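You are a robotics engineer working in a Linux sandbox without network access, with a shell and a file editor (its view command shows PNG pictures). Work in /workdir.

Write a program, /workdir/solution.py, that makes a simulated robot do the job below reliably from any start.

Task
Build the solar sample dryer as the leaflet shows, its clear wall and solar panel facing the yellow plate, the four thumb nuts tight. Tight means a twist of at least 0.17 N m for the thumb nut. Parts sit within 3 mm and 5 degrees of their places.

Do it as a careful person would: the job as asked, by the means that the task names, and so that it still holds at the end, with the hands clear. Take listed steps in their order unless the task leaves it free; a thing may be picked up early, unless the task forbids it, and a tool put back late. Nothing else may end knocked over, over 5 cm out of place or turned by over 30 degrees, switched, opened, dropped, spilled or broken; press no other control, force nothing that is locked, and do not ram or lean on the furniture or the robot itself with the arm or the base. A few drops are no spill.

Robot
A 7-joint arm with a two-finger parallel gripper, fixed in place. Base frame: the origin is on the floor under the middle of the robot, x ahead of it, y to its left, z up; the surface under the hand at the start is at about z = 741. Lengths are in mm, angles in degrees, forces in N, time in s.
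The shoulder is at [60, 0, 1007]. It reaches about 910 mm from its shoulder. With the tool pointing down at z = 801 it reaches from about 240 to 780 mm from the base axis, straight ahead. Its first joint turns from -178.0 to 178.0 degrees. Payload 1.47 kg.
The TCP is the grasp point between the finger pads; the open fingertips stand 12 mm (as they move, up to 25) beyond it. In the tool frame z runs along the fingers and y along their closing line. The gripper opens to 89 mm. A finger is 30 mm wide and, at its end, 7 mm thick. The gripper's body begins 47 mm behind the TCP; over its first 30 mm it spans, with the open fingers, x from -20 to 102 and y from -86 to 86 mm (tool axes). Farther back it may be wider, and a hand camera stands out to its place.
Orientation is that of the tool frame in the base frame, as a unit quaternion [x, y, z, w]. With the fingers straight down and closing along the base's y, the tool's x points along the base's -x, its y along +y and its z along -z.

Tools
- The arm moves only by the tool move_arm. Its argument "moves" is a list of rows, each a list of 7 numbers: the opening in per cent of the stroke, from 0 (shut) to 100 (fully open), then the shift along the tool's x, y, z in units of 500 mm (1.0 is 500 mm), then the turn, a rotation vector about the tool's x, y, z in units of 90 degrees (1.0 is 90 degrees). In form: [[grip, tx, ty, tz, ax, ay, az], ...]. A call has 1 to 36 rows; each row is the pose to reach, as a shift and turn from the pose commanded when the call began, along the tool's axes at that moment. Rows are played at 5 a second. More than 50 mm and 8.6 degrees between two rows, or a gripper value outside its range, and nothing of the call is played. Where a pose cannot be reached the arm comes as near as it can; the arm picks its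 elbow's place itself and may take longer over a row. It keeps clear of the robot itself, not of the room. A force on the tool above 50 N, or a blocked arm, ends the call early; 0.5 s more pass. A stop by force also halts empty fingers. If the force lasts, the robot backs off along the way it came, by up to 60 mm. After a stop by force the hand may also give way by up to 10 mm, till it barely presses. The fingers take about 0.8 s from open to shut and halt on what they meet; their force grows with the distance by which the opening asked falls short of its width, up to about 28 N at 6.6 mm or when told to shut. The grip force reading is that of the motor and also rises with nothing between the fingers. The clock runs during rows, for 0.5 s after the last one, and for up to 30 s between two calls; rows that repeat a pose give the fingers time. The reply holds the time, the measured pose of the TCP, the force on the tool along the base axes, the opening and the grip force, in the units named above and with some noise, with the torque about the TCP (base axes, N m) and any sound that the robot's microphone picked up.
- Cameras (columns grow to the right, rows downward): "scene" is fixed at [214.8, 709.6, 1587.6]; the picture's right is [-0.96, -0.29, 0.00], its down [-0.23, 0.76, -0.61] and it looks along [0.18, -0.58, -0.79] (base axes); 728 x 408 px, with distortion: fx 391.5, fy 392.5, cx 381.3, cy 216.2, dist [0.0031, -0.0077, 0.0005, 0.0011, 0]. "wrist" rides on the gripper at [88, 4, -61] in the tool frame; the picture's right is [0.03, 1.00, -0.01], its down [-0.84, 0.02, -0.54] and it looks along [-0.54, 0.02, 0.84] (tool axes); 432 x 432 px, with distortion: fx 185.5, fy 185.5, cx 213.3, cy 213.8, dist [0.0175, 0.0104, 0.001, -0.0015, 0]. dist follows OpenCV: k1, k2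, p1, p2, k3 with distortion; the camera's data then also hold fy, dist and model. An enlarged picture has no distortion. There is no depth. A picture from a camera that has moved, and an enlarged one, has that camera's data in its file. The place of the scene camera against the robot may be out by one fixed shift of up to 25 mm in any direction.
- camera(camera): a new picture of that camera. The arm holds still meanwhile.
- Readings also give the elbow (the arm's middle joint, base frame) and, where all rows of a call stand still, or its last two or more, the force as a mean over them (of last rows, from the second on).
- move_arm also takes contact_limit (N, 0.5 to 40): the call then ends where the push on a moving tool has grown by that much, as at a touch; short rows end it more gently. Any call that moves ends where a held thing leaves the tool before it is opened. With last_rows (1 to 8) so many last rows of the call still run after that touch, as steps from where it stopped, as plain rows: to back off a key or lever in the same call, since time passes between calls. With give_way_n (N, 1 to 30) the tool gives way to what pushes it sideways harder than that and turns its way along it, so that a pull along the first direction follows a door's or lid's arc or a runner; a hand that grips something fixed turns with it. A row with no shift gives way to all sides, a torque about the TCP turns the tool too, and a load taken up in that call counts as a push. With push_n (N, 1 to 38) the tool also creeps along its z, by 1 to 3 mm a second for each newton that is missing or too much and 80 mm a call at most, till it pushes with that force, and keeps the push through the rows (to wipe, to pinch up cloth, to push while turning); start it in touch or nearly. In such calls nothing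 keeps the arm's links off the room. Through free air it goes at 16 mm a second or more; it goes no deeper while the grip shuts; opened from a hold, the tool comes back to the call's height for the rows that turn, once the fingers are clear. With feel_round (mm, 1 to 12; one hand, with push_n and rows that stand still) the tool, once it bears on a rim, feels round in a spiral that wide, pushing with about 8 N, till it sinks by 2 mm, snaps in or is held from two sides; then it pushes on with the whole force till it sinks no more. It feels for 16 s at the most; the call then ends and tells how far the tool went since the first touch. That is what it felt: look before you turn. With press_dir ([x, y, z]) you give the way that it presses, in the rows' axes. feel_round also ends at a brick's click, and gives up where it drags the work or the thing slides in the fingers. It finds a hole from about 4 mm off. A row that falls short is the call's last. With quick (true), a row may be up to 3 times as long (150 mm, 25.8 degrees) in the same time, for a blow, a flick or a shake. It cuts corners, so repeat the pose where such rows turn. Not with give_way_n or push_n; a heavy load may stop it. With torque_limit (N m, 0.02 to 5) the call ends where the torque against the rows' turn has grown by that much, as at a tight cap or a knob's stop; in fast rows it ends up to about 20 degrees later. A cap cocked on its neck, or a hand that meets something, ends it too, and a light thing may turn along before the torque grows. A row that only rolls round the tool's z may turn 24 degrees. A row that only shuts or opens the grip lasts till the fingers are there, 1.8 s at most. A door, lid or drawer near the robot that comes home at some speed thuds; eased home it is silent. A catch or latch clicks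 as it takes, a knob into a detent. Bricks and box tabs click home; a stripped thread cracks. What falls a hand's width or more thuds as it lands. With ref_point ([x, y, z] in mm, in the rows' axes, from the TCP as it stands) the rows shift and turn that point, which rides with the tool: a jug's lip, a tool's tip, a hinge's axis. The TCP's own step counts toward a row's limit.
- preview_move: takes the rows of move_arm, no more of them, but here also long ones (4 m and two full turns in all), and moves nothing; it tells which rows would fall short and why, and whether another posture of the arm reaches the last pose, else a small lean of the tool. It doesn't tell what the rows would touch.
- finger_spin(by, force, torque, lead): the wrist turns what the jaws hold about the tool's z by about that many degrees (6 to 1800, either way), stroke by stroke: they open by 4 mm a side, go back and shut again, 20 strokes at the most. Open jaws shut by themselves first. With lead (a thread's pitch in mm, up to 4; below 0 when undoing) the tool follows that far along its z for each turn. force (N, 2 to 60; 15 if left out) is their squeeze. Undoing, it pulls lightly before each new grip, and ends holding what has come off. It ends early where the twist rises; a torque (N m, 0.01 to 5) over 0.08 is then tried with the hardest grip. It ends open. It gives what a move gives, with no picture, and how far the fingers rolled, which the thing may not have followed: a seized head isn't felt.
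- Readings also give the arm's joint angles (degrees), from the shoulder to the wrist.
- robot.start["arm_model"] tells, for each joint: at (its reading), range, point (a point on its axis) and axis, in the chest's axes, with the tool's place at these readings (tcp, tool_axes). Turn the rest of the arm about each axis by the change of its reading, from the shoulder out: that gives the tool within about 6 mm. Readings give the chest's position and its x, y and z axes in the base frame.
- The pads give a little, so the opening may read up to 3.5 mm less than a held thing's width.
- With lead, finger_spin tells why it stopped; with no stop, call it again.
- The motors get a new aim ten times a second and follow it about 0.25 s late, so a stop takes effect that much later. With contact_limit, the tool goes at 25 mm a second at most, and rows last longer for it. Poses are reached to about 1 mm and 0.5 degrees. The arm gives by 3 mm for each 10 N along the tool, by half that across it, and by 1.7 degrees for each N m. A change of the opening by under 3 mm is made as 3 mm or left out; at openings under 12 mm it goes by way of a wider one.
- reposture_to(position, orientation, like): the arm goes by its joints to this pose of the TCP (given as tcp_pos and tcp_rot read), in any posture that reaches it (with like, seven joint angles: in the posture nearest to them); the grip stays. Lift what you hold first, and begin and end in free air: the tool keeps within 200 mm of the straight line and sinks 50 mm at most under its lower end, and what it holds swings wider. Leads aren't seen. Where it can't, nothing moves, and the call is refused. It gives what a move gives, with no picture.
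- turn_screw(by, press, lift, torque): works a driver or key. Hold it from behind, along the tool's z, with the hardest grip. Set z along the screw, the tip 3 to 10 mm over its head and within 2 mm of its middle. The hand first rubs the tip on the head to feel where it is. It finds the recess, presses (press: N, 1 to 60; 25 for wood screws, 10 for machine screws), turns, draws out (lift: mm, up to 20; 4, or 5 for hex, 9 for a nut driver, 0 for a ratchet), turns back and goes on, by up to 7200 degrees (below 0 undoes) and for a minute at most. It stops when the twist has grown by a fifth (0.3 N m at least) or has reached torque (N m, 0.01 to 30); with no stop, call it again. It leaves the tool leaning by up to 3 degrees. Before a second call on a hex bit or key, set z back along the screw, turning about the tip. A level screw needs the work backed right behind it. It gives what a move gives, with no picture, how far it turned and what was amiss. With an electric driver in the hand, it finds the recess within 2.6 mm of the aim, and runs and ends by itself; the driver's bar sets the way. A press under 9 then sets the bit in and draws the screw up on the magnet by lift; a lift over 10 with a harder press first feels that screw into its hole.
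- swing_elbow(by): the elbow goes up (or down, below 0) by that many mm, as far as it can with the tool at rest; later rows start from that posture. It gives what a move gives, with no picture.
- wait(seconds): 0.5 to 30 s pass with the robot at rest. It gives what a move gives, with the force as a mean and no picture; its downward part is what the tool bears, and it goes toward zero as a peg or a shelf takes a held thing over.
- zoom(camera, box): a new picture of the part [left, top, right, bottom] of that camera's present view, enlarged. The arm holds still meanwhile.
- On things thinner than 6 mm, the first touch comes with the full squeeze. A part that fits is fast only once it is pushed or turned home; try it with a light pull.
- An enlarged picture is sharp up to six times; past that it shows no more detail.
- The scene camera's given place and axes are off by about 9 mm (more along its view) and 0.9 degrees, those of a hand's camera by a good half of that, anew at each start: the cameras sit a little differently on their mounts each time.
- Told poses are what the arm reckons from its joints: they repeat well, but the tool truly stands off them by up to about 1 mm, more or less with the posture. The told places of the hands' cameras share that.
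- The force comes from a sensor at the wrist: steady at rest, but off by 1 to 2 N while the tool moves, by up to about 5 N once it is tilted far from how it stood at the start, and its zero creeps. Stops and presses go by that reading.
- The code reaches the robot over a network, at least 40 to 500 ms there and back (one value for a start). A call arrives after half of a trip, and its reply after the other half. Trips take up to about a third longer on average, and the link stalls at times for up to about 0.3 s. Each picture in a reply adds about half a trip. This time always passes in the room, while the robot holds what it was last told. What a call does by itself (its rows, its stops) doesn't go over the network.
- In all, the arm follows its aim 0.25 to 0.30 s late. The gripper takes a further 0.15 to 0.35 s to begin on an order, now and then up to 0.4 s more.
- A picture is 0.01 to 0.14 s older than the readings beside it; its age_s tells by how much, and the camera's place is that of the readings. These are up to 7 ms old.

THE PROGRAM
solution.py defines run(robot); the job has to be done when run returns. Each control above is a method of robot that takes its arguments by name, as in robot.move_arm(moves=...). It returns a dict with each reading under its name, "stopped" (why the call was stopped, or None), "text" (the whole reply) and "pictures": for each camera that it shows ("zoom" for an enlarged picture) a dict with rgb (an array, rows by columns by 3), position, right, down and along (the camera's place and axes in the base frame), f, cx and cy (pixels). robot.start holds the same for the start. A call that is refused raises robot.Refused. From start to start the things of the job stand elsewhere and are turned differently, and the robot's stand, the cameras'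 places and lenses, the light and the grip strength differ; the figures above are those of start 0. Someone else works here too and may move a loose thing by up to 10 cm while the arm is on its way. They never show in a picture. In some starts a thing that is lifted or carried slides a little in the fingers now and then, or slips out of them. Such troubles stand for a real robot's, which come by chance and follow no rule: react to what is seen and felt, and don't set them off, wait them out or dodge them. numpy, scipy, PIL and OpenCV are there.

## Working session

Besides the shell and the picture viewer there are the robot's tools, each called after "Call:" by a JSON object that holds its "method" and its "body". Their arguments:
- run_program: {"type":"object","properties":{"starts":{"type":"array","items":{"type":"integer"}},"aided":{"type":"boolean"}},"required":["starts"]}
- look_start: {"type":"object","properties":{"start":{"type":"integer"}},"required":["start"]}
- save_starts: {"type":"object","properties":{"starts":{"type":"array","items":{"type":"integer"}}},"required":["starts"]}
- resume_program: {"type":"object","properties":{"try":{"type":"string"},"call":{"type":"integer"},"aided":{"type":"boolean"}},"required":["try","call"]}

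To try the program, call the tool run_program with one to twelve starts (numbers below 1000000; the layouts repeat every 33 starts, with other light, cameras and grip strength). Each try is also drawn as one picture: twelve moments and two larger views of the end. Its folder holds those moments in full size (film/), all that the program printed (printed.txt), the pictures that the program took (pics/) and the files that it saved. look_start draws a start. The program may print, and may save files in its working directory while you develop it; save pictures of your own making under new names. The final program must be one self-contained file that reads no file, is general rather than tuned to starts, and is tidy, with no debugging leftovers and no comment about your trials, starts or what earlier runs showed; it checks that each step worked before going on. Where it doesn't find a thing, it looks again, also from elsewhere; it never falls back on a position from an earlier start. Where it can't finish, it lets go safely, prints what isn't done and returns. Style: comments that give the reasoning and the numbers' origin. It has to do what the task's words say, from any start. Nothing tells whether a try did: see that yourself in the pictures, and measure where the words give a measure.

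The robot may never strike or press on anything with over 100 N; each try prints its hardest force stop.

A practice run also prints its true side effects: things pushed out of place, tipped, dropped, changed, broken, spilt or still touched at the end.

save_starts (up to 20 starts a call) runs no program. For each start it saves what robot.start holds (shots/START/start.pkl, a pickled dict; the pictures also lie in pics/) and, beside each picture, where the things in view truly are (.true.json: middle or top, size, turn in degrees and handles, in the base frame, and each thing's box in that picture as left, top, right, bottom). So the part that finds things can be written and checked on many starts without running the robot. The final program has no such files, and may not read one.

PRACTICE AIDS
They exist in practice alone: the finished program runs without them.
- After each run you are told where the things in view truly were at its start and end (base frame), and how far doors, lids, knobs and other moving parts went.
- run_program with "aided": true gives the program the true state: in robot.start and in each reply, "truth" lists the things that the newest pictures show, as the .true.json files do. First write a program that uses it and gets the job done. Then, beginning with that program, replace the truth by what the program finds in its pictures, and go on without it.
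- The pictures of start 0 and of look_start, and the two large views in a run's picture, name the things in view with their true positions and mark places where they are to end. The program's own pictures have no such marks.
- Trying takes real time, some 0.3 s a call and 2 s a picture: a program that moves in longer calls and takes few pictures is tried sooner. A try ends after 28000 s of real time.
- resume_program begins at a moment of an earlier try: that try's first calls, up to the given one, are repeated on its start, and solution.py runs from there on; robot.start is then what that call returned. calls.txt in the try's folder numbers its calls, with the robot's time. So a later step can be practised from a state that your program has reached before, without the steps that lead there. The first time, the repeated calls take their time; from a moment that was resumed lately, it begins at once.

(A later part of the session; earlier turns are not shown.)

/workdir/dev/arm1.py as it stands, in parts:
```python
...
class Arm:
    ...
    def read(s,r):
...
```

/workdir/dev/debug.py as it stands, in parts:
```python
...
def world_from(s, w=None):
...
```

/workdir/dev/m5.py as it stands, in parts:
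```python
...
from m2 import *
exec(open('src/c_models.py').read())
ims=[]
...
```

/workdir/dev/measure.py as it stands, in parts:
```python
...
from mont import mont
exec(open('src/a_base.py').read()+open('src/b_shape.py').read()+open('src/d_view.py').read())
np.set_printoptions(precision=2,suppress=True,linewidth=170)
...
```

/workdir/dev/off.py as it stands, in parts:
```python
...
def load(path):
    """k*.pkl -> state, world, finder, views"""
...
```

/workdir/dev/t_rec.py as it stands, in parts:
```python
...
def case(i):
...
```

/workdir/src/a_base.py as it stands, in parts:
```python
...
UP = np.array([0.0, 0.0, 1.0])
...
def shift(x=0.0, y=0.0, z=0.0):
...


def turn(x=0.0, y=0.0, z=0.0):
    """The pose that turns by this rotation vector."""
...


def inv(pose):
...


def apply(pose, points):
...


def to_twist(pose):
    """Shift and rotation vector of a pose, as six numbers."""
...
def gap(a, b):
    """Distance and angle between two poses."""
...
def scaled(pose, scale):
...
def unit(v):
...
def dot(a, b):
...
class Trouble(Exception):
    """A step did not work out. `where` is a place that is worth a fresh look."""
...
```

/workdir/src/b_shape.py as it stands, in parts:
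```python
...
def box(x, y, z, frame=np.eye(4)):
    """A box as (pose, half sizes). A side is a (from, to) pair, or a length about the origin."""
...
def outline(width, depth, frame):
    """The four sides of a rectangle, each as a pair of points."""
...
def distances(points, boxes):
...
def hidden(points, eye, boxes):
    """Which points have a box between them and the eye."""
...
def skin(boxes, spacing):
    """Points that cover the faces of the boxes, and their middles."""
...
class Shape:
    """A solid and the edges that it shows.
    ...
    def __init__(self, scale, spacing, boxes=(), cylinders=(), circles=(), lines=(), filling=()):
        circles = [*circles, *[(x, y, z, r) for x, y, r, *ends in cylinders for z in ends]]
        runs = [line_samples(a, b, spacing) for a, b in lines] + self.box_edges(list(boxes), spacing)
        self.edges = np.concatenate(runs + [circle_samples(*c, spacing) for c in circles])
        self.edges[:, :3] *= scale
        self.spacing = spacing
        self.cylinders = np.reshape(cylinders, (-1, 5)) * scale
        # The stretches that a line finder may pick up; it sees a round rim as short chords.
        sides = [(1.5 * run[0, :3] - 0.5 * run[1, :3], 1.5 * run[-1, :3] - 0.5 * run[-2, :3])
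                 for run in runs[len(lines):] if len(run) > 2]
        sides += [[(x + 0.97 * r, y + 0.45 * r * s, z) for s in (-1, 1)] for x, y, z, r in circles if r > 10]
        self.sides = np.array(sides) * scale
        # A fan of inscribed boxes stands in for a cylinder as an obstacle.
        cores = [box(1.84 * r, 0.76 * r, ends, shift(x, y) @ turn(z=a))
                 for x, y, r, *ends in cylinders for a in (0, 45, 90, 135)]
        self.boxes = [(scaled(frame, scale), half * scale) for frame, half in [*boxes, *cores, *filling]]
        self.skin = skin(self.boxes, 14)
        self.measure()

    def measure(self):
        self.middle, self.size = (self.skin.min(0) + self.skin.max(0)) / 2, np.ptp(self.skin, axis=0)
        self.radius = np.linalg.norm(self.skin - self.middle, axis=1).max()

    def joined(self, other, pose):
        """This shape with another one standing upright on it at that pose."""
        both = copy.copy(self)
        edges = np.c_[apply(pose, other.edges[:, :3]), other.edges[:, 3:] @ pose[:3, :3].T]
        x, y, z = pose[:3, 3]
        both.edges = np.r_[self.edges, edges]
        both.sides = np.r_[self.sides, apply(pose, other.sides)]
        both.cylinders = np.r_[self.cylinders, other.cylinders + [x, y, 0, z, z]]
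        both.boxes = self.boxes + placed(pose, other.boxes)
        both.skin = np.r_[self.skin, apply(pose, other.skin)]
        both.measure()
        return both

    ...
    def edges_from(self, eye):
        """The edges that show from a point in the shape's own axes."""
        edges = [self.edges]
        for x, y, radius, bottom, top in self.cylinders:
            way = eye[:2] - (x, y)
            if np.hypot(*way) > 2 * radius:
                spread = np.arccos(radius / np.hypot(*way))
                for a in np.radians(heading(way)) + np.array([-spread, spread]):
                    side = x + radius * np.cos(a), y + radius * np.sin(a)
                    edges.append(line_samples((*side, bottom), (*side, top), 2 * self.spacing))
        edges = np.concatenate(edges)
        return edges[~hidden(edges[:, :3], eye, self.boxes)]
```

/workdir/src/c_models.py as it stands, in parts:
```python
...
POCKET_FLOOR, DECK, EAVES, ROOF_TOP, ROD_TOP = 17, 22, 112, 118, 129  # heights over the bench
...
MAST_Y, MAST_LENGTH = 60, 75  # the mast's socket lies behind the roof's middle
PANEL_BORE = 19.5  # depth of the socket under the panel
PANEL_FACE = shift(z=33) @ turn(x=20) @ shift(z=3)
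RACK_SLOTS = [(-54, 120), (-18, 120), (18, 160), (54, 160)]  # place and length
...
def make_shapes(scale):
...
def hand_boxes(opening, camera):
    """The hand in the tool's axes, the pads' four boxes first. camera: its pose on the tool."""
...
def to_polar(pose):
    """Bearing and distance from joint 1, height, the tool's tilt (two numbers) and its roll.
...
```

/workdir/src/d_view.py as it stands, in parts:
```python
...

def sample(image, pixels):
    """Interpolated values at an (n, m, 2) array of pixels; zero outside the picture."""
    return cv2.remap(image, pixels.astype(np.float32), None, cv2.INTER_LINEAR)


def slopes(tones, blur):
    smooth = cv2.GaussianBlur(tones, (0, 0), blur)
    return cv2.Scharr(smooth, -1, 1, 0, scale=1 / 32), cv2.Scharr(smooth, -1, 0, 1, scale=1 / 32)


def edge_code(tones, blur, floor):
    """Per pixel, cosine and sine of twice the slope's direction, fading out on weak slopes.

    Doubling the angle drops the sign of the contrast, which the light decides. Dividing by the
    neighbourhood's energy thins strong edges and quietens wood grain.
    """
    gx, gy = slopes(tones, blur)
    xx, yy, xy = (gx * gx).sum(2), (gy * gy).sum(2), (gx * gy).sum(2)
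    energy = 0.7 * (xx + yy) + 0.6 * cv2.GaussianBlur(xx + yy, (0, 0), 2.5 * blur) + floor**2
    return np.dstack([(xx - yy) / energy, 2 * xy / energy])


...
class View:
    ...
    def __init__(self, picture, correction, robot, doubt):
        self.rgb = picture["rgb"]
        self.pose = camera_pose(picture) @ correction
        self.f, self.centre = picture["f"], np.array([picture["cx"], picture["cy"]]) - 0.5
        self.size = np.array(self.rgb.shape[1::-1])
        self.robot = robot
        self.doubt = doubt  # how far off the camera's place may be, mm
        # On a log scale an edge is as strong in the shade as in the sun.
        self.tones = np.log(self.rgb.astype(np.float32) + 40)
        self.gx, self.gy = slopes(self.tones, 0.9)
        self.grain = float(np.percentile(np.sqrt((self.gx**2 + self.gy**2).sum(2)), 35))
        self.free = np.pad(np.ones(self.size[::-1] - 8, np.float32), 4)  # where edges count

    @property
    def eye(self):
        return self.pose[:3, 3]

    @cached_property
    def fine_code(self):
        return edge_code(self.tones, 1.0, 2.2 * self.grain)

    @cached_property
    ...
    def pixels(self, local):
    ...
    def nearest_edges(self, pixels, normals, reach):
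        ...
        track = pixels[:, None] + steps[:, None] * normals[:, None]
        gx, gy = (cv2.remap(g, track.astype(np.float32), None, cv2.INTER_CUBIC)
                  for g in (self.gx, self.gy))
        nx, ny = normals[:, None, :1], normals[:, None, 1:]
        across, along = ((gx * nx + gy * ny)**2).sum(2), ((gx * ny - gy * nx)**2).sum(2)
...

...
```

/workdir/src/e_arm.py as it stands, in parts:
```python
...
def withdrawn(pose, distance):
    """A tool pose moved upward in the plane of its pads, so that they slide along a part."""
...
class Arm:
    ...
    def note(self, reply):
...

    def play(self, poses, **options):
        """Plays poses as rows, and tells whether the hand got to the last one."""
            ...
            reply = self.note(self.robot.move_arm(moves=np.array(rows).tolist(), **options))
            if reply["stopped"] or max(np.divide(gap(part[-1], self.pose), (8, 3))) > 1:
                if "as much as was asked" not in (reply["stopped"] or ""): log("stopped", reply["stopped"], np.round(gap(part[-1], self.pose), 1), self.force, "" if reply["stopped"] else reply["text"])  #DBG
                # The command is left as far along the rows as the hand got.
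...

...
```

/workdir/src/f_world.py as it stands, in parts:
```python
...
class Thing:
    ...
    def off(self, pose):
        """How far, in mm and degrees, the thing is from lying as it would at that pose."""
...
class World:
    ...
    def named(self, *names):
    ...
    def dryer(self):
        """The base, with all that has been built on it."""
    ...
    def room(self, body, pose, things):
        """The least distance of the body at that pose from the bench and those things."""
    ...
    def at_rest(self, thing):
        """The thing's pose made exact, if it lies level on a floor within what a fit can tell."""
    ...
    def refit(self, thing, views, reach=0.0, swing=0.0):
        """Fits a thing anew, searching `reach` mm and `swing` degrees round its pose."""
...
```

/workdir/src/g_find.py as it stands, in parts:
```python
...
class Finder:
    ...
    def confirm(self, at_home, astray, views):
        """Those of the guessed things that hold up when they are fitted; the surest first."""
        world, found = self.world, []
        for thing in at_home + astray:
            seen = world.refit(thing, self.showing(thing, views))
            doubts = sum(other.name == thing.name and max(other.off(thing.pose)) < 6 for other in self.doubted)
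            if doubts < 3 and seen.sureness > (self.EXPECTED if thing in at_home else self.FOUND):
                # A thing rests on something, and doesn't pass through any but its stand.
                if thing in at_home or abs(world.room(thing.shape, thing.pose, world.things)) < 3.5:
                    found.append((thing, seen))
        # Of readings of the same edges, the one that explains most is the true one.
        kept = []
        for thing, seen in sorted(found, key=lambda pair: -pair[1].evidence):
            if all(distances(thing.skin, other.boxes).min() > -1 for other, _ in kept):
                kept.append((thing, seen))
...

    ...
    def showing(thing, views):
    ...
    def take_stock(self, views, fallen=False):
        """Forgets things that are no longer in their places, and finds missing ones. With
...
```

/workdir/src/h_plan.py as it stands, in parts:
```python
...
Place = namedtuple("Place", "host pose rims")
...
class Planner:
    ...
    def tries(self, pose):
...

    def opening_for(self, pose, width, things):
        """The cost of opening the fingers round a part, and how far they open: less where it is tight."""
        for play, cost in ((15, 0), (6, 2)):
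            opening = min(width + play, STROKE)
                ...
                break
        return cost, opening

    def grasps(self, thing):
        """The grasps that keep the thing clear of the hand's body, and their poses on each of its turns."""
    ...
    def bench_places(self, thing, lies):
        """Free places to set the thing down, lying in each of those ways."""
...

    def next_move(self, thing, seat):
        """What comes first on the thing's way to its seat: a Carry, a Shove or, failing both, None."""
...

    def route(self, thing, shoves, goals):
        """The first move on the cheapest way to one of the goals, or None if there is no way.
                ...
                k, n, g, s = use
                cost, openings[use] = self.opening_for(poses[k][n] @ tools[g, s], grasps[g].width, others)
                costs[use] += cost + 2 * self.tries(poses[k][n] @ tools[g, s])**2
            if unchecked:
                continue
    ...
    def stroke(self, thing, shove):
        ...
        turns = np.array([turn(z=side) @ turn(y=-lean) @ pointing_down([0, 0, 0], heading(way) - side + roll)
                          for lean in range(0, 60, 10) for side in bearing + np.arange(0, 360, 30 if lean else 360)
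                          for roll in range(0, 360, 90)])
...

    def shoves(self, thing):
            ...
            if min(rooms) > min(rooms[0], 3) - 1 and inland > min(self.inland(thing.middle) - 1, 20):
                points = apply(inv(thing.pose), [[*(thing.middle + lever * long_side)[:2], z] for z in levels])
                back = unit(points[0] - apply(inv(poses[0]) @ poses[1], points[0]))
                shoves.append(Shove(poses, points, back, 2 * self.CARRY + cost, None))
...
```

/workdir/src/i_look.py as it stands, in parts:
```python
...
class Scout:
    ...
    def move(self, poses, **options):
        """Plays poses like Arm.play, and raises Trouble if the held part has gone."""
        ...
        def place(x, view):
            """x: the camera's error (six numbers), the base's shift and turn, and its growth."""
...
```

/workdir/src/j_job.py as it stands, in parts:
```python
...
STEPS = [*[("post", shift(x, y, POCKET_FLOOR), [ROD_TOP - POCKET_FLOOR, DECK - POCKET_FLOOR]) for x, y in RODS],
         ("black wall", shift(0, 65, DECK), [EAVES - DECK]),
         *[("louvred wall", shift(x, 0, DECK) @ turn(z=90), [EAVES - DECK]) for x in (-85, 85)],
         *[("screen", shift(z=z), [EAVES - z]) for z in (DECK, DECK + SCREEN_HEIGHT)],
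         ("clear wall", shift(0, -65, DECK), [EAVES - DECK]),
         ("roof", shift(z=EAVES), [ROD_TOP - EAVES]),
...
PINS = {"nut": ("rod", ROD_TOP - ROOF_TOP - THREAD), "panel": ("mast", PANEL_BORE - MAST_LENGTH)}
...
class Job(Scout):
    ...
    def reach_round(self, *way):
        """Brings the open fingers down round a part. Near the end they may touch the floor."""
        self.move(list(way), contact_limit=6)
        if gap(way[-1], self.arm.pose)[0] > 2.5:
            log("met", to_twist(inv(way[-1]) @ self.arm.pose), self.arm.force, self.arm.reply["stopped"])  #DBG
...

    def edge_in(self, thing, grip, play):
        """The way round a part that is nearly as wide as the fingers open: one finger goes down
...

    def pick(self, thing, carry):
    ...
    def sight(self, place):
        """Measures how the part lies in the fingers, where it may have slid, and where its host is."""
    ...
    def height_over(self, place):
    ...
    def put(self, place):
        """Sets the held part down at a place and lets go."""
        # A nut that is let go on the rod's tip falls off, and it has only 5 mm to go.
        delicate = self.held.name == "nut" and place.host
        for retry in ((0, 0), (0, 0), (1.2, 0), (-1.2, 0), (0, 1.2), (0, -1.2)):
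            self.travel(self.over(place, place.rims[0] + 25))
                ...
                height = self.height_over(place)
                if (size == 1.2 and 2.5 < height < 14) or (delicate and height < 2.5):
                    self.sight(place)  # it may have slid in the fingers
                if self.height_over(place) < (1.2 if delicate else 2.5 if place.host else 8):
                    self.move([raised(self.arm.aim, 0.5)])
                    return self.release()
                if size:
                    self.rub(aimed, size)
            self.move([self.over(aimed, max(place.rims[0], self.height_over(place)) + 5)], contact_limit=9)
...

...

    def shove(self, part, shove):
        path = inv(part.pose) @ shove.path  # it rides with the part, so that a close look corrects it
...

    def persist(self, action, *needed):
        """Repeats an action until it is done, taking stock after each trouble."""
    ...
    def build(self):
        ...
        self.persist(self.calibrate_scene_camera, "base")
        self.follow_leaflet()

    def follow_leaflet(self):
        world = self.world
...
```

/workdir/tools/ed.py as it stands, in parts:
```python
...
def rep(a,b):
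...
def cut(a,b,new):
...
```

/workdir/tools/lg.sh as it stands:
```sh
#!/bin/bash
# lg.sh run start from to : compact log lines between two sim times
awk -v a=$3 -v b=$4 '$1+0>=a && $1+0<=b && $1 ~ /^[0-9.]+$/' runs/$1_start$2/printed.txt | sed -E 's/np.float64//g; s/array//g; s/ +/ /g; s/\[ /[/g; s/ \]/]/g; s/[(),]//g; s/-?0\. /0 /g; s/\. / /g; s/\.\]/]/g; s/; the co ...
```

View /workdir/v/a.jpg

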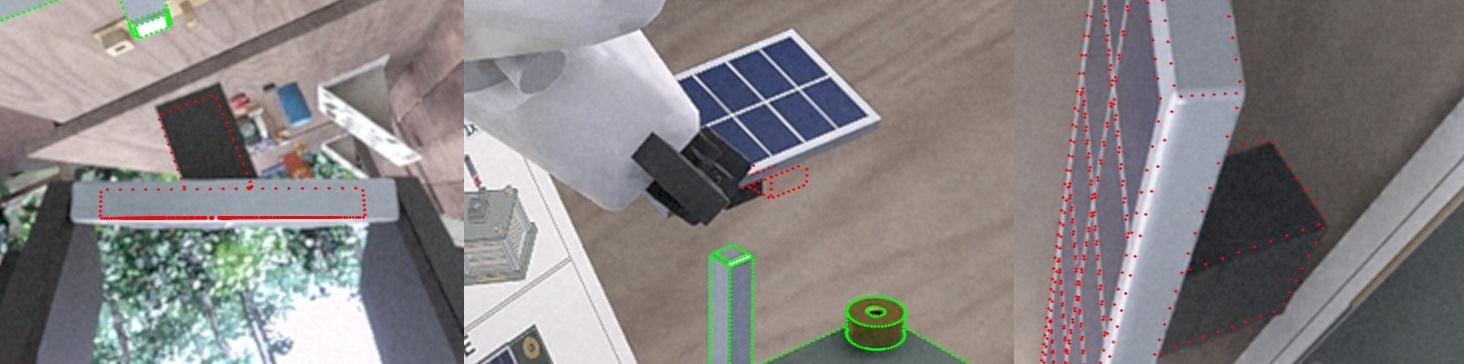

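```bash
cd /workdir && tools/lg.sh 024 6 715 1010 120 | grep -vE "look|keep|plan|host" | cut -c1-110; cat > dev/stats.py <<'E'
import re,glob,sys,numpy as np
from collections import defaultdict
np.set_printoptions(precision=1,suppress=True,linewidth=200)
D=defaultdict(lambda:defaultdict(list));num=lambda l:[float(x) for x in re.findall(r'-?\d+\.?\d*(?:e-?\d+)?',l)]
for f in [f for r in sys.argv[1:] for f in glob.glob(f'runs/{r}_start*/printed.txt')]:
    n=None;k=0;last=None
    for l in open(f):
        if ' STEP ' in l:n=l.split('STEP ')[1].strip();k=0
        if ' down [' in l and 'nut down' not in l:last=num(l);k+=1
        if ' hold [' in l:D[n]['hold'].append(max(num(l)[-2:]))
        if ' sits ' in l and last:D[n]['z'].append(last[3]);D[n]['k'].append(k);D[n]['s'].append(num(l)[-2]);last=None
for n,d in D.items():print(n,'| z',np.percentile(d['z'],[0,10,50,90,100]),'| descents',np.bincount(np.minimum(d['k'],9))[1:],'| off',np.percentile(d['s'],[50,90,100]),'| hold min %.2f'%min(d['hold']))
E
python dev/stats.py 018 024
```

```text
 741.6 width 23.2 23.82 [0.02 0.61 0.21]
 755.5 hold [0.1 0 -0.3 0 0 -0] 0.63 0.63
 755.5 pin [0.01 -0.63 0.03 0.05 -0.44 0] 0.37
 759.9 down [0.3 -0.1 1.5 0 0.2 -0.3] [0.2 -0.1 -0.1]
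 763.6 hold [0.4 0.1 0.1 0 0 -0] 0.6 0.6
 768.5 down [0.5 -0.3 1.3 -0.1 0.3 -0.3] [0.8 -0.1 0.8]
 771.4 hold [0 0.1 0 0 -0.1 -0] 0.59 0.59
 776.2 down [0.6 -0.2 1.4 -0.2 0 -0.1] [0.3 0.2 0.2]
 779.1 hold [0.1 0.1 0 0 -0.4 -0] 0.56 0.56
 784.1 down [0.3 0 1.5 0.2 0.2 -0.1] [0.1 -0.5 0]
 786.9 hold [0 0 0 0 0.1 -0] 0.57 0.57
 793.1 hold [-0.1 -0.1 0.2 0 0.6 0] 0.65 0.65
 793.1 pin [-0.17 -0.26 0.02 -0.07 -0.32 -0] 0.4
 797.3 down [0.5 0.1 1.9 0 0.2 0] [0.2 -0.2 -0.4]
 800.2 hold [0.3 0.1 0.4 0 -0.1 -0] 0.59 0.59
 805.0 down [0.4 -0.3 1.4 0.1 0.2 -0] [1.2 -0.5 0.4]
 807.9 hold [0 0 0 0 -0.1 -0] 0.6 0.6
 812.7 down [0.3 -0.5 1.5 -0.2 -0.1 0.1] [0.4 -0.3 0.1]
 815.7 hold [-0.1 0 0.1 0 -0.5 0] 0.6 0.6
 820.5 down [0.2 0.1 1.3 0.1 -0.1 0.1] [0.4 -0.6 -0.1]
 823.4 hold [0.1 0 -0.1 0 -0.3 0] 0.54 0.54
 829.6 hold [-0.3 0 -1.1 0 -1 0] 0.62 0.62
 829.6 pin [-0.08 -0.12 0.01 -0.15 -0.53 -0] 0.36
 833.4 down [0.7 0.6 1.7 0.1 0 0.1] [-0.4 -0.4 -0.9]
 836.3 hold [0.1 0 -0.2 0 -0.2 0] 0.58 0.58
 841.6 down [0.7 -0.1 4 0.1 0 0.2] [-0.2 -0.3 -0.2]
 844.5 hold [0 0 0 0 -0.2 0] 0.59 0.59
 849.3 down [0.4 0.2 1.3 -0.1 0 0.2] [0.1 -0.5 0.1]
 852.3 hold [0.1 0 -0.1 0 0.2 -0] 0.58 0.58
 857.1 down [0.8 0.3 1.2 -0.1 0 -0.1] [0.3 -0.4 0.4]
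 860.0 hold [0.1 0 -0.1 0 0.1 -0] 0.58 0.58
 866.3 hold [0 0 0 0 0 -0] 0.62 0.62
 866.3 pin [0.05 -0.31 0.02 -0.04 -0.5 -0] 0.34
 870.8 down [-0.7 -1 1.3 0 0 -0] [0.3 -1.1 0.3]
 873.7 hold [-0.1 0 0 0 -0.3 -0] 0.54 0.54
 878.6 down [-1 -0.9 1.3 0.2 0.1 -0.1] [0.6 -1.6 0.4]
 881.5 hold [0.1 -0.1 -0.5 0 0.8 -0] 0.47 0.27
 886.8 down [-0.3 -0.7 1.3 0.2 -0.1 -0] [0.1 -2 -0.1]
 891.0 hold [0 0.1 -1 0 -0.2 -0] 0.05 0.03
 891.0 TROUBLE the nut lies askew in the fingers
 896.5 stopped None [15.4 0.2] [0.2 0.6 -0.4] time: 896.5
 926.0 forget nut [362.17 -37.71 751.78] [0.07 2.49 0.06 -64.46]
 926.0 found nut [[359 -42 750] 0 [0.8  2.58]]
 953.6 width 23.5 23.82 [0.04 0.36 0.14]
 966.1 hold [-2.7 0.1 1.9 0 -1.2 -0] 0.64 0.67
 966.1 pin [0.03 -0.3 0 -0.16 -0.7 0] 0.37
 970.3 down [0.5 -0.2 3.6 -0.2 -0.2 -0.4] [0.3 -0.2 0.1]
 974.8 down [0 0 3.4 -0.1 -0.1 -0.4] [0 -0.1 0.4]
 977.9 hold [2.5 0.1 -2 0 -0.5 -0] 0.55 0.59
 982.9 down [0.3 0 3.6 0.1 0.3 -0.4] [-0.1 -0.3 0]
 987.3 down [0 0.3 0.9 0.1 -0.1 0.1] [0 0.1 0]
 990.3 hold [0.5 0 -0.2 0 -0.4 0] 0.59 0.59
 998.3 placed [0.74 2 0.64 90.28]
 998.3 sits nut [0 -0.3 0 -0.7 0.5 120] 0.19 0.72
post | z [-0.6 -0.3  0.   0.5  2.4] | descents [30 30  2] | off [0.5 1.  1.2] | hold min 0.58
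black wall | z [-0.6 -0.5  0.   0.3  1.1] | descents [16] | off [1.2 2.  4. ] | hold min 0.59
louvred wall | z [-0.8  0.2  0.6  1.7  2. ] | descents [32] | off [1.2 2.  2.7] | hold min 0.58
screen | z [-0.4 -0.4  0.1  0.5  0.6] | descents [32] | off [0.7 1.2 2. ] | hold min 0.47
clear wall | z [-0.5 -0.2  0.1  1.2  2.2] | descents [14  1] | off [0.7 1.8 3.9] | hold min 0.46
roof | z [-0.2  0.   0.3  0.8  1.4] | descents [11  1  3] | off [0.8 1.2 1.3] | hold min 0.58
nut | z [-1.8 -0.9  0.1  1.   1.4] | descents [45 12  1  0  0  0  0  0  1] | off [0.6 1.  1.3] | hold min 0.05
fan | z [-0.5 -0.5 -0.2  0.   0.2] | descents [10  4] | off [0.4 0.6 0.6] | hold min 0.62
mast | z [-0.4 -0.2  0.1  0.6  0.8] | descents [7 7] | off [0.4 0.6 0.6] | hold min 0.71
panel | z [0.5 0.7 1.3 2.1 2.3] | descents [9 2 0 1 1] | off [1.9 2.6 2.8] | hold min 0.50
```

```bash
cd /workdir && d=runs/024_start6; n=$(ls $d/d*round.jpg | sed -n 5p); echo $n; F=$(ls $d/d*.jpg | grep -B4 $n | head -4); python tools/mont.py v/a.jpg 4 0.27 $F; tools/lg.sh 024 6 878 897 200 | grep -E "host|stopped"; grep -A14 "896.5 stopped" $d/printed.txt | grep -E "joint|short|tcp_pos|row" | cut -c1-200
```

```text
runs/024_start6/d109_round.jpg
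 878.6 host [0.1 -0.1 0 0] [0.73 1.06]
 886.8 host [0 -0.1 0 -0] [0.72 1.07]
 896.5 stopped None [15.4 0.2] [0.2 0.6 -0.4] time: 896.5
tcp_pos: [354.8, -45.0, 928.2]
joint angles: [-22.3, -37.9, 0.1, 159.3, 25.5, 55.8, 92.1]
joints allow a turn about the tool's z of: [120.0, -340.0]
```

View /workdir/v/a.jpg

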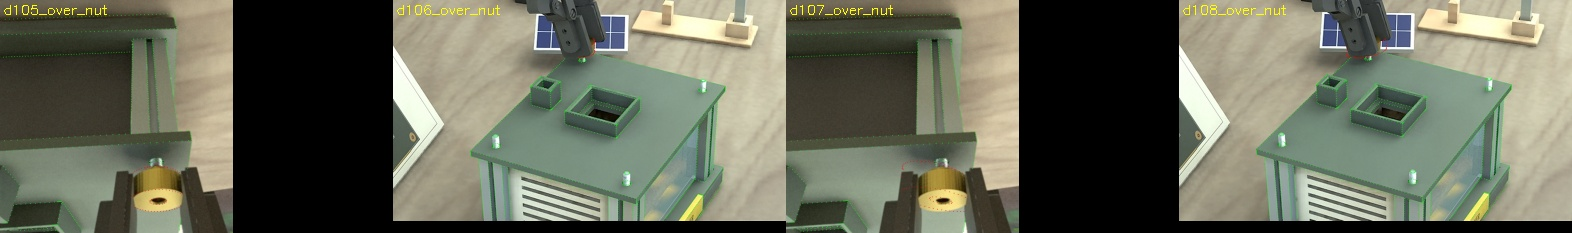

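```bash
cd /workdir && PYTHONPATH=tools python - <<'E'
from ed import *
f('src/c_models.py')
rep("PANEL_BORE = 19.5 ","PANEL_BORE = 18 ")
rep("PANEL_FACE = shift(z=33) @ turn(x=20) @ shift(z=3)","PANEL_FACE = shift(z=30) @ turn(x=20) @ shift(z=6)")
f('src/b_shape.py')
rep("""        self.skin = skin(self.boxes, 14)
        self.measure()
""","""        self.skin = skin(self.boxes, 14)
        # The way that each printed mark faces; zero for the other edges.
        marks = self.edges[:sum(map(len, runs[:len(lines)])), :3]
        self.facing = np.zeros((len(self.edges), 3))
        self.facing[:len(marks)] = unit(np.transpose(
            [distances(marks + d, self.boxes) - distances(marks - d, self.boxes) for d in 0.1 * np.eye(3)]))
        self.measure()
""")
rep("""        both.sides = np.r_""","""        both.facing = np.r_[self.facing, other.facing @ pose[:3, :3].T]
        both.sides = np.r_""")
rep("""        edges = [self.edges]
""","""        # Seen from under 8 degrees, the marks on a face would all crowd onto its outline.
        slants = dot(unit(eye - self.edges[:, :3]), self.facing)
        edges = [self.edges[(slants > np.sin(np.radians(8))) | ~self.facing.any(1)]]
""")
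f('src/d_view.py')
cut("def sample(image","def slopes(",'''def packed(image):
    """Values between -4 and 4 in 16 bits, as a survey holds many pictures at once."""
    return np.rint(image * 2**13).astype(np.int16)


def sample(image, pixels, method=cv2.INTER_LINEAR):
    """A packed image's values at an (n, m, 2) array of pixels; zero outside the picture."""
    return cv2.remap(image, pixels.astype(np.float32), None, method) * np.float32(2**-13)


''')
rep("return np.dstack([(xx - yy) / energy, 2 * xy / energy])","return packed(np.dstack([(xx - yy) / energy, 2 * xy / energy]))")
cut("        # On a log scale an edge is as strong","    @property\n    def eye",'''        gx, gy = slopes(self.tones, 0.9)
        self.gx, self.gy = packed(gx), packed(gy)
        self.grain = max(float(np.percentile(np.sqrt((gx**2 + gy**2).sum(2)), 35)), 1e-3)
        self.free = packed(np.pad(np.ones(self.size[::-1] - 8), 4))  # where edges count

    @property
    def tones(self):
        """On a log scale an edge is as strong in the shade as in the sun."""
        return np.log(self.rgb.astype(np.float32) + 40)

''')
rep("""        gx, gy = (cv2.remap(g, track.astype(np.float32), None, cv2.INTER_CUBIC)
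                  for g in (self.gx, self.gy))
""","""        gx, gy = (sample(g, track, cv2.INTER_CUBIC) for g in (self.gx, self.gy))
""")
f('src/e_arm.py')
rep("""            if reply["stopped"] or max(np.divide(gap(part[-1], self.pose), (8, 3))) > 1:
""","""            if not reply["stopped"] and self.short_of(part[-1]):  # the arm may still be catching up
                self.note(self.robot.wait(seconds=1))
            if reply["stopped"] or self.short_of(part[-1]):
""")
rep("""    def play(self""","""    def short_of(self, goal):
        distance, angle = gap(goal, self.pose)
        return distance > 8 or angle > 3

    def play(self""")
f('src/g_find.py')
rep("""        world, found = self.world, []
        for thing in at_home + astray:
            seen = world.refit(thing, self.showing(thing, views))
""","""        world, found = self.world, []
        # Turned half round on its face, the panel differs only by its socket, which is often hidden.
        twins = [Thing(thing.name, thing.shape, thing.pose @ PANEL_FACE @ turn(z=180) @ inv(PANEL_FACE))
                 for thing in astray if thing.name == "panel"]
        for thing in at_home + astray + twins:
            seen = world.refit(thing, self.showing(thing, views))
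""")
rep("""        # Of readings of the same edges, the one that explains most is the true one.
        kept = []
        for thing, seen in sorted(found, key=lambda pair: -pair[1].evidence):
""","""        # Of readings of the same edges, the true one explains most or, in a near tie, needs no prop.
        kept = []
        found.sort(key=lambda pair: -pair[1].evidence * (1 if world.at_rest(pair[0]) is None else 1.15))
        for thing, seen in found:
""")
f('src/h_plan.py')
rep("""    def opening_for(self, pose, width, things):
        \"\"\"The cost of opening the fingers round a part, and how far they open: less where it is tight.\"\"\"
""","""    def opening_for(self, pose, width, part, things):
        \"\"\"The cost of opening the fingers round a part, and how far they open: less where it is tight.\"\"\"
""")
rep("""                break
        return cost, opening
""","""                break
        overhung = any(self.world.room(self.hand(opening), withdrawn(pose, d), [part]) < -0.5 for d in (12, 24, 36))
        return np.inf if overhung else cost, opening
""")
rep("""                cost, openings[use] = self.opening_for(poses[k][n] @ tools[g, s], grasps[g].width, others)
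                costs[use] += cost + 2 * self.tries(poses[k][n] @ tools[g, s])**2
""","""                part, tool = Thing(thing.name, thing.shape, poses[k][n]), poses[k][n] @ tools[g, s]
                cost, openings[use] = self.opening_for(tool, grasps[g].width, part, others)
                costs[use] += cost + 2 * self.tries(tool)**2
""")
rep("""    def next_move(self""","""    def move_aside(self, thing):
        \"\"\"A Carry to a free place, if the dryer, once grown, would keep the hand from the thing.\"\"\"
        later = copy.copy(self)
        later.world = copy.copy(self.world)
        grown = Thing("base", Shape(self.world.scale, 20, [box(212, 172, (0, ROOF_TOP))]), self.world.dryer.pose)
        later.world.things = self.world.things + [grown]
        if distances(thing.skin, grown.boxes).min() > 80:
            return None
        places = later.bench_places(thing, [shift()])
        return self.route(thing, [], places) if places and not later.route(thing, [], places) else None

    def next_move(self""")
rep("for lean in range(0, 60, 10) for side in","for lean in (0, 8, 15, 22, 30, 40, 50)\n                          for side in")
rep("""                points = apply(inv(thing.pose), [[*(thing.middle + lever * long_side)[:2], z] for z in levels])
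""","""                # A finger is wide enough to push with 11 mm of it to spare, which keeps the hand off the dryer.
                aside = unit(np.cross(UP, twist[:3]))
                aside *= 11 * np.sign(dot(aside, thing.middle - world.dryer.middle))
                points = apply(inv(thing.pose), [[*(thing.middle + lever * long_side + offset)[:2], z]
                                                 for offset in (0, aside) for z in levels])
""")
f('src/j_job.py')
cut("        self.move(list(way), contact_limit=6)\n","    def edge_in",'''        for poses in (way, way[len(way) // 2:]):  # a jerk of the arm can feel like a touch
            self.move(list(poses), contact_limit=6)
            if gap(way[-1], self.arm.pose)[0] < 2.5:
                return
            log("met", to_twist(inv(way[-1]) @ self.arm.pose), self.arm.force, self.arm.reply["stopped"])  #DBG
        raise Trouble("the fingers met something", way[-1][:3, 3])

''')
cut("""        # A nut that is let go on the rod's tip""","""        for retry in""","""        # Let go on the tip of its pin, or beside it, a part would fall off.
        delicate = self.held.name in PINS and place.host
""")
rep("""                if (size == 1.2 and 2.5 < height < 14) or (delicate and height < 2.5):
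                    self.sight(place)  # it may have slid in the fingers
                if self.height_over(place) < (1.2 if delicate else 2.5 if place.host else 8):
""","""                if (size == 1.2 and 2.5 < height < 14) or (delicate and height < 2.5):
                    self.sight(place)  # it may have slid in the fingers
                if delicate and self.height_over(place) < -2.8:
                    break  # nothing bears it
                # A nut stands only 3 mm higher on the rod's tip; a rub settles a doubtful case.
                if self.height_over(place) < (1.2 if delicate and size == 0.9 else 2.3 if place.host else 8):
""")
rep("""    def shove(self, part, shove):""","""    def make_room(self):
        \"\"\"Sets aside a part that lies too near the base, and tells whether no more do.\"\"\"
        for part in self.world.named("screen", "nut", "fan", "mast", "panel"):
            if len(self.planner.tried) < 6 and (move := self.planner.move_aside(part)):
                self.planner.tried.append(part.pose @ move.tool)
                self.pick(part, move)
                self.put(move.place)
                return False
        return True

    def shove(self, part, shove):""")
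rep("""        self.follow_leaflet()

""","""        self.persist(self.make_room, "base")
        self.follow_leaflet()

""")
E
cat > /tmp/t.py <<'E'
exec(open('dev/off.py').read())
from scipy.spatial import ConvexHull
S=make_shapes(1)['panel'];print(np.unique((-ConvexHull(S.skin).equations[:,:3]).round(2),axis=0).tolist())
s,w,F,V=load('runs/024_start12/k02_round.pkl');F.take_stock(V,True)
for k in sorted(glob.glob('runs/024_start15/k*round.pkl'))[:2]:s,w,F,V=load(k);F.take_stock(V,True)
class Cam:
    def hand(s_,o):return hand_boxes(o,s['mount'])
log=lambda *a:0
for d in sorted(glob.glob('runs/0[12][84]_start*')):
    C=[c for c in pickle.load(open(d+'/checkpoints.pkl','rb')) if len(c['things'])>5]
    if C:
        s=C[0];w=world_from(s);p=Planner(w,Cam());t0=time.time()
        print(d,[(t.name,apply(inv(w.dryer.pose),t.middle).round()) for t in w.named("screen", "nut", "fan", "mast", "panel") if p.move_aside(t)],'%.0fs'%(time.time()-t0))
s=pickle.load(open('runs/024_start1/checkpoints.pkl','rb'))[-1];w=world_from(s);p=Planner(w,Cam());p.ground=s['ground'];st=STEPS[s['done']];t0=time.time()
m=p.next_move(w.named('nut')[0],Place('base',scaled(st[1],w.scale),st[2]));print(m and [to_polar(m.path[k]) for k in(0,-1)],time.time()-t0)
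E
python /tmp/t.py & python /tmp/mem.py | tail -2; wait
```

```text
mast 272 MB peak 233 now 62s
[np.float64(124.0), np.float64(60.0)] 272 MB peak 233 now 62s
[[-1.0, 0.0, -0.0], [-0.57, -0.28, 0.77], [-0.41, 0.0, 0.91], [0.0, -0.94, -0.34], [-0.0, -0.92, 0.39], [0.0, -0.0, 1.0], [0.0, 0.34, -0.94], [0.0, 0.77, 0.63], [-0.0, 0.94, 0.34], [0.41, 0.0, 0.91], [0.57, -0.28, 0.77], [1.0, 0.0, 0.0]]
   0.0 found panel [(array([ 712., -198.,  755.]), 0, array([0.72, 6.  ]))]
   0.0 forget panel [620.22 247.45 930.67] [   0.04    4.98    0.04 -566.72]
   0.0 found panel [(array([715., 250., 762.]), 49, array([0.56, 4.8 ]))]
   0.0 found panel [(array([720., 264., 763.]), 48, array([0.55, 5.07]))]
runs/018_start0 [] 5s
runs/018_start10 [] 3s
runs/018_start11 [] 50s
runs/018_start4 [] 3s
runs/018_start7 [] 12s
runs/018_start8 [] 17s
runs/024_start1 [('nut', array([ 62., 107.,   7.]))] 19s
runs/024_start12 [] 8s
runs/024_start14 [] 10s
runs/024_start15 [('nut', array([-130.,   11.,    7.]))] 19s
runs/024_start2 [] 4s
runs/024_start3 [] 15s
runs/024_start6 [] 14s
runs/024_start7 [] 13s
runs/024_start8 [('nut', array([-123., -103.,    7.]))] 21s
runs/024_start9 [] 15s
[array([ 34.05, 657.07, 772.15, -18.39, -12.08, -93.24]), array([  26.56,  667.7 ,  772.15,  -19.8 ,   -9.58, -100.73])] 84.44461274147034
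```

```bash
cd /workdir && ls && wc -l src/*
```

```text
data
dev
pics
runs
shots
solution.py
src
start0
tools
v
   126 src/a_base.py
   168 src/b_shape.py
   177 src/c_models.py
   250 src/d_view.py
   152 src/e_arm.py
   125 src/f_world.py
   255 src/g_find.py
   289 src/h_plan.py
   210 src/i_look.py
   394 src/j_job.py
  2146 total
```

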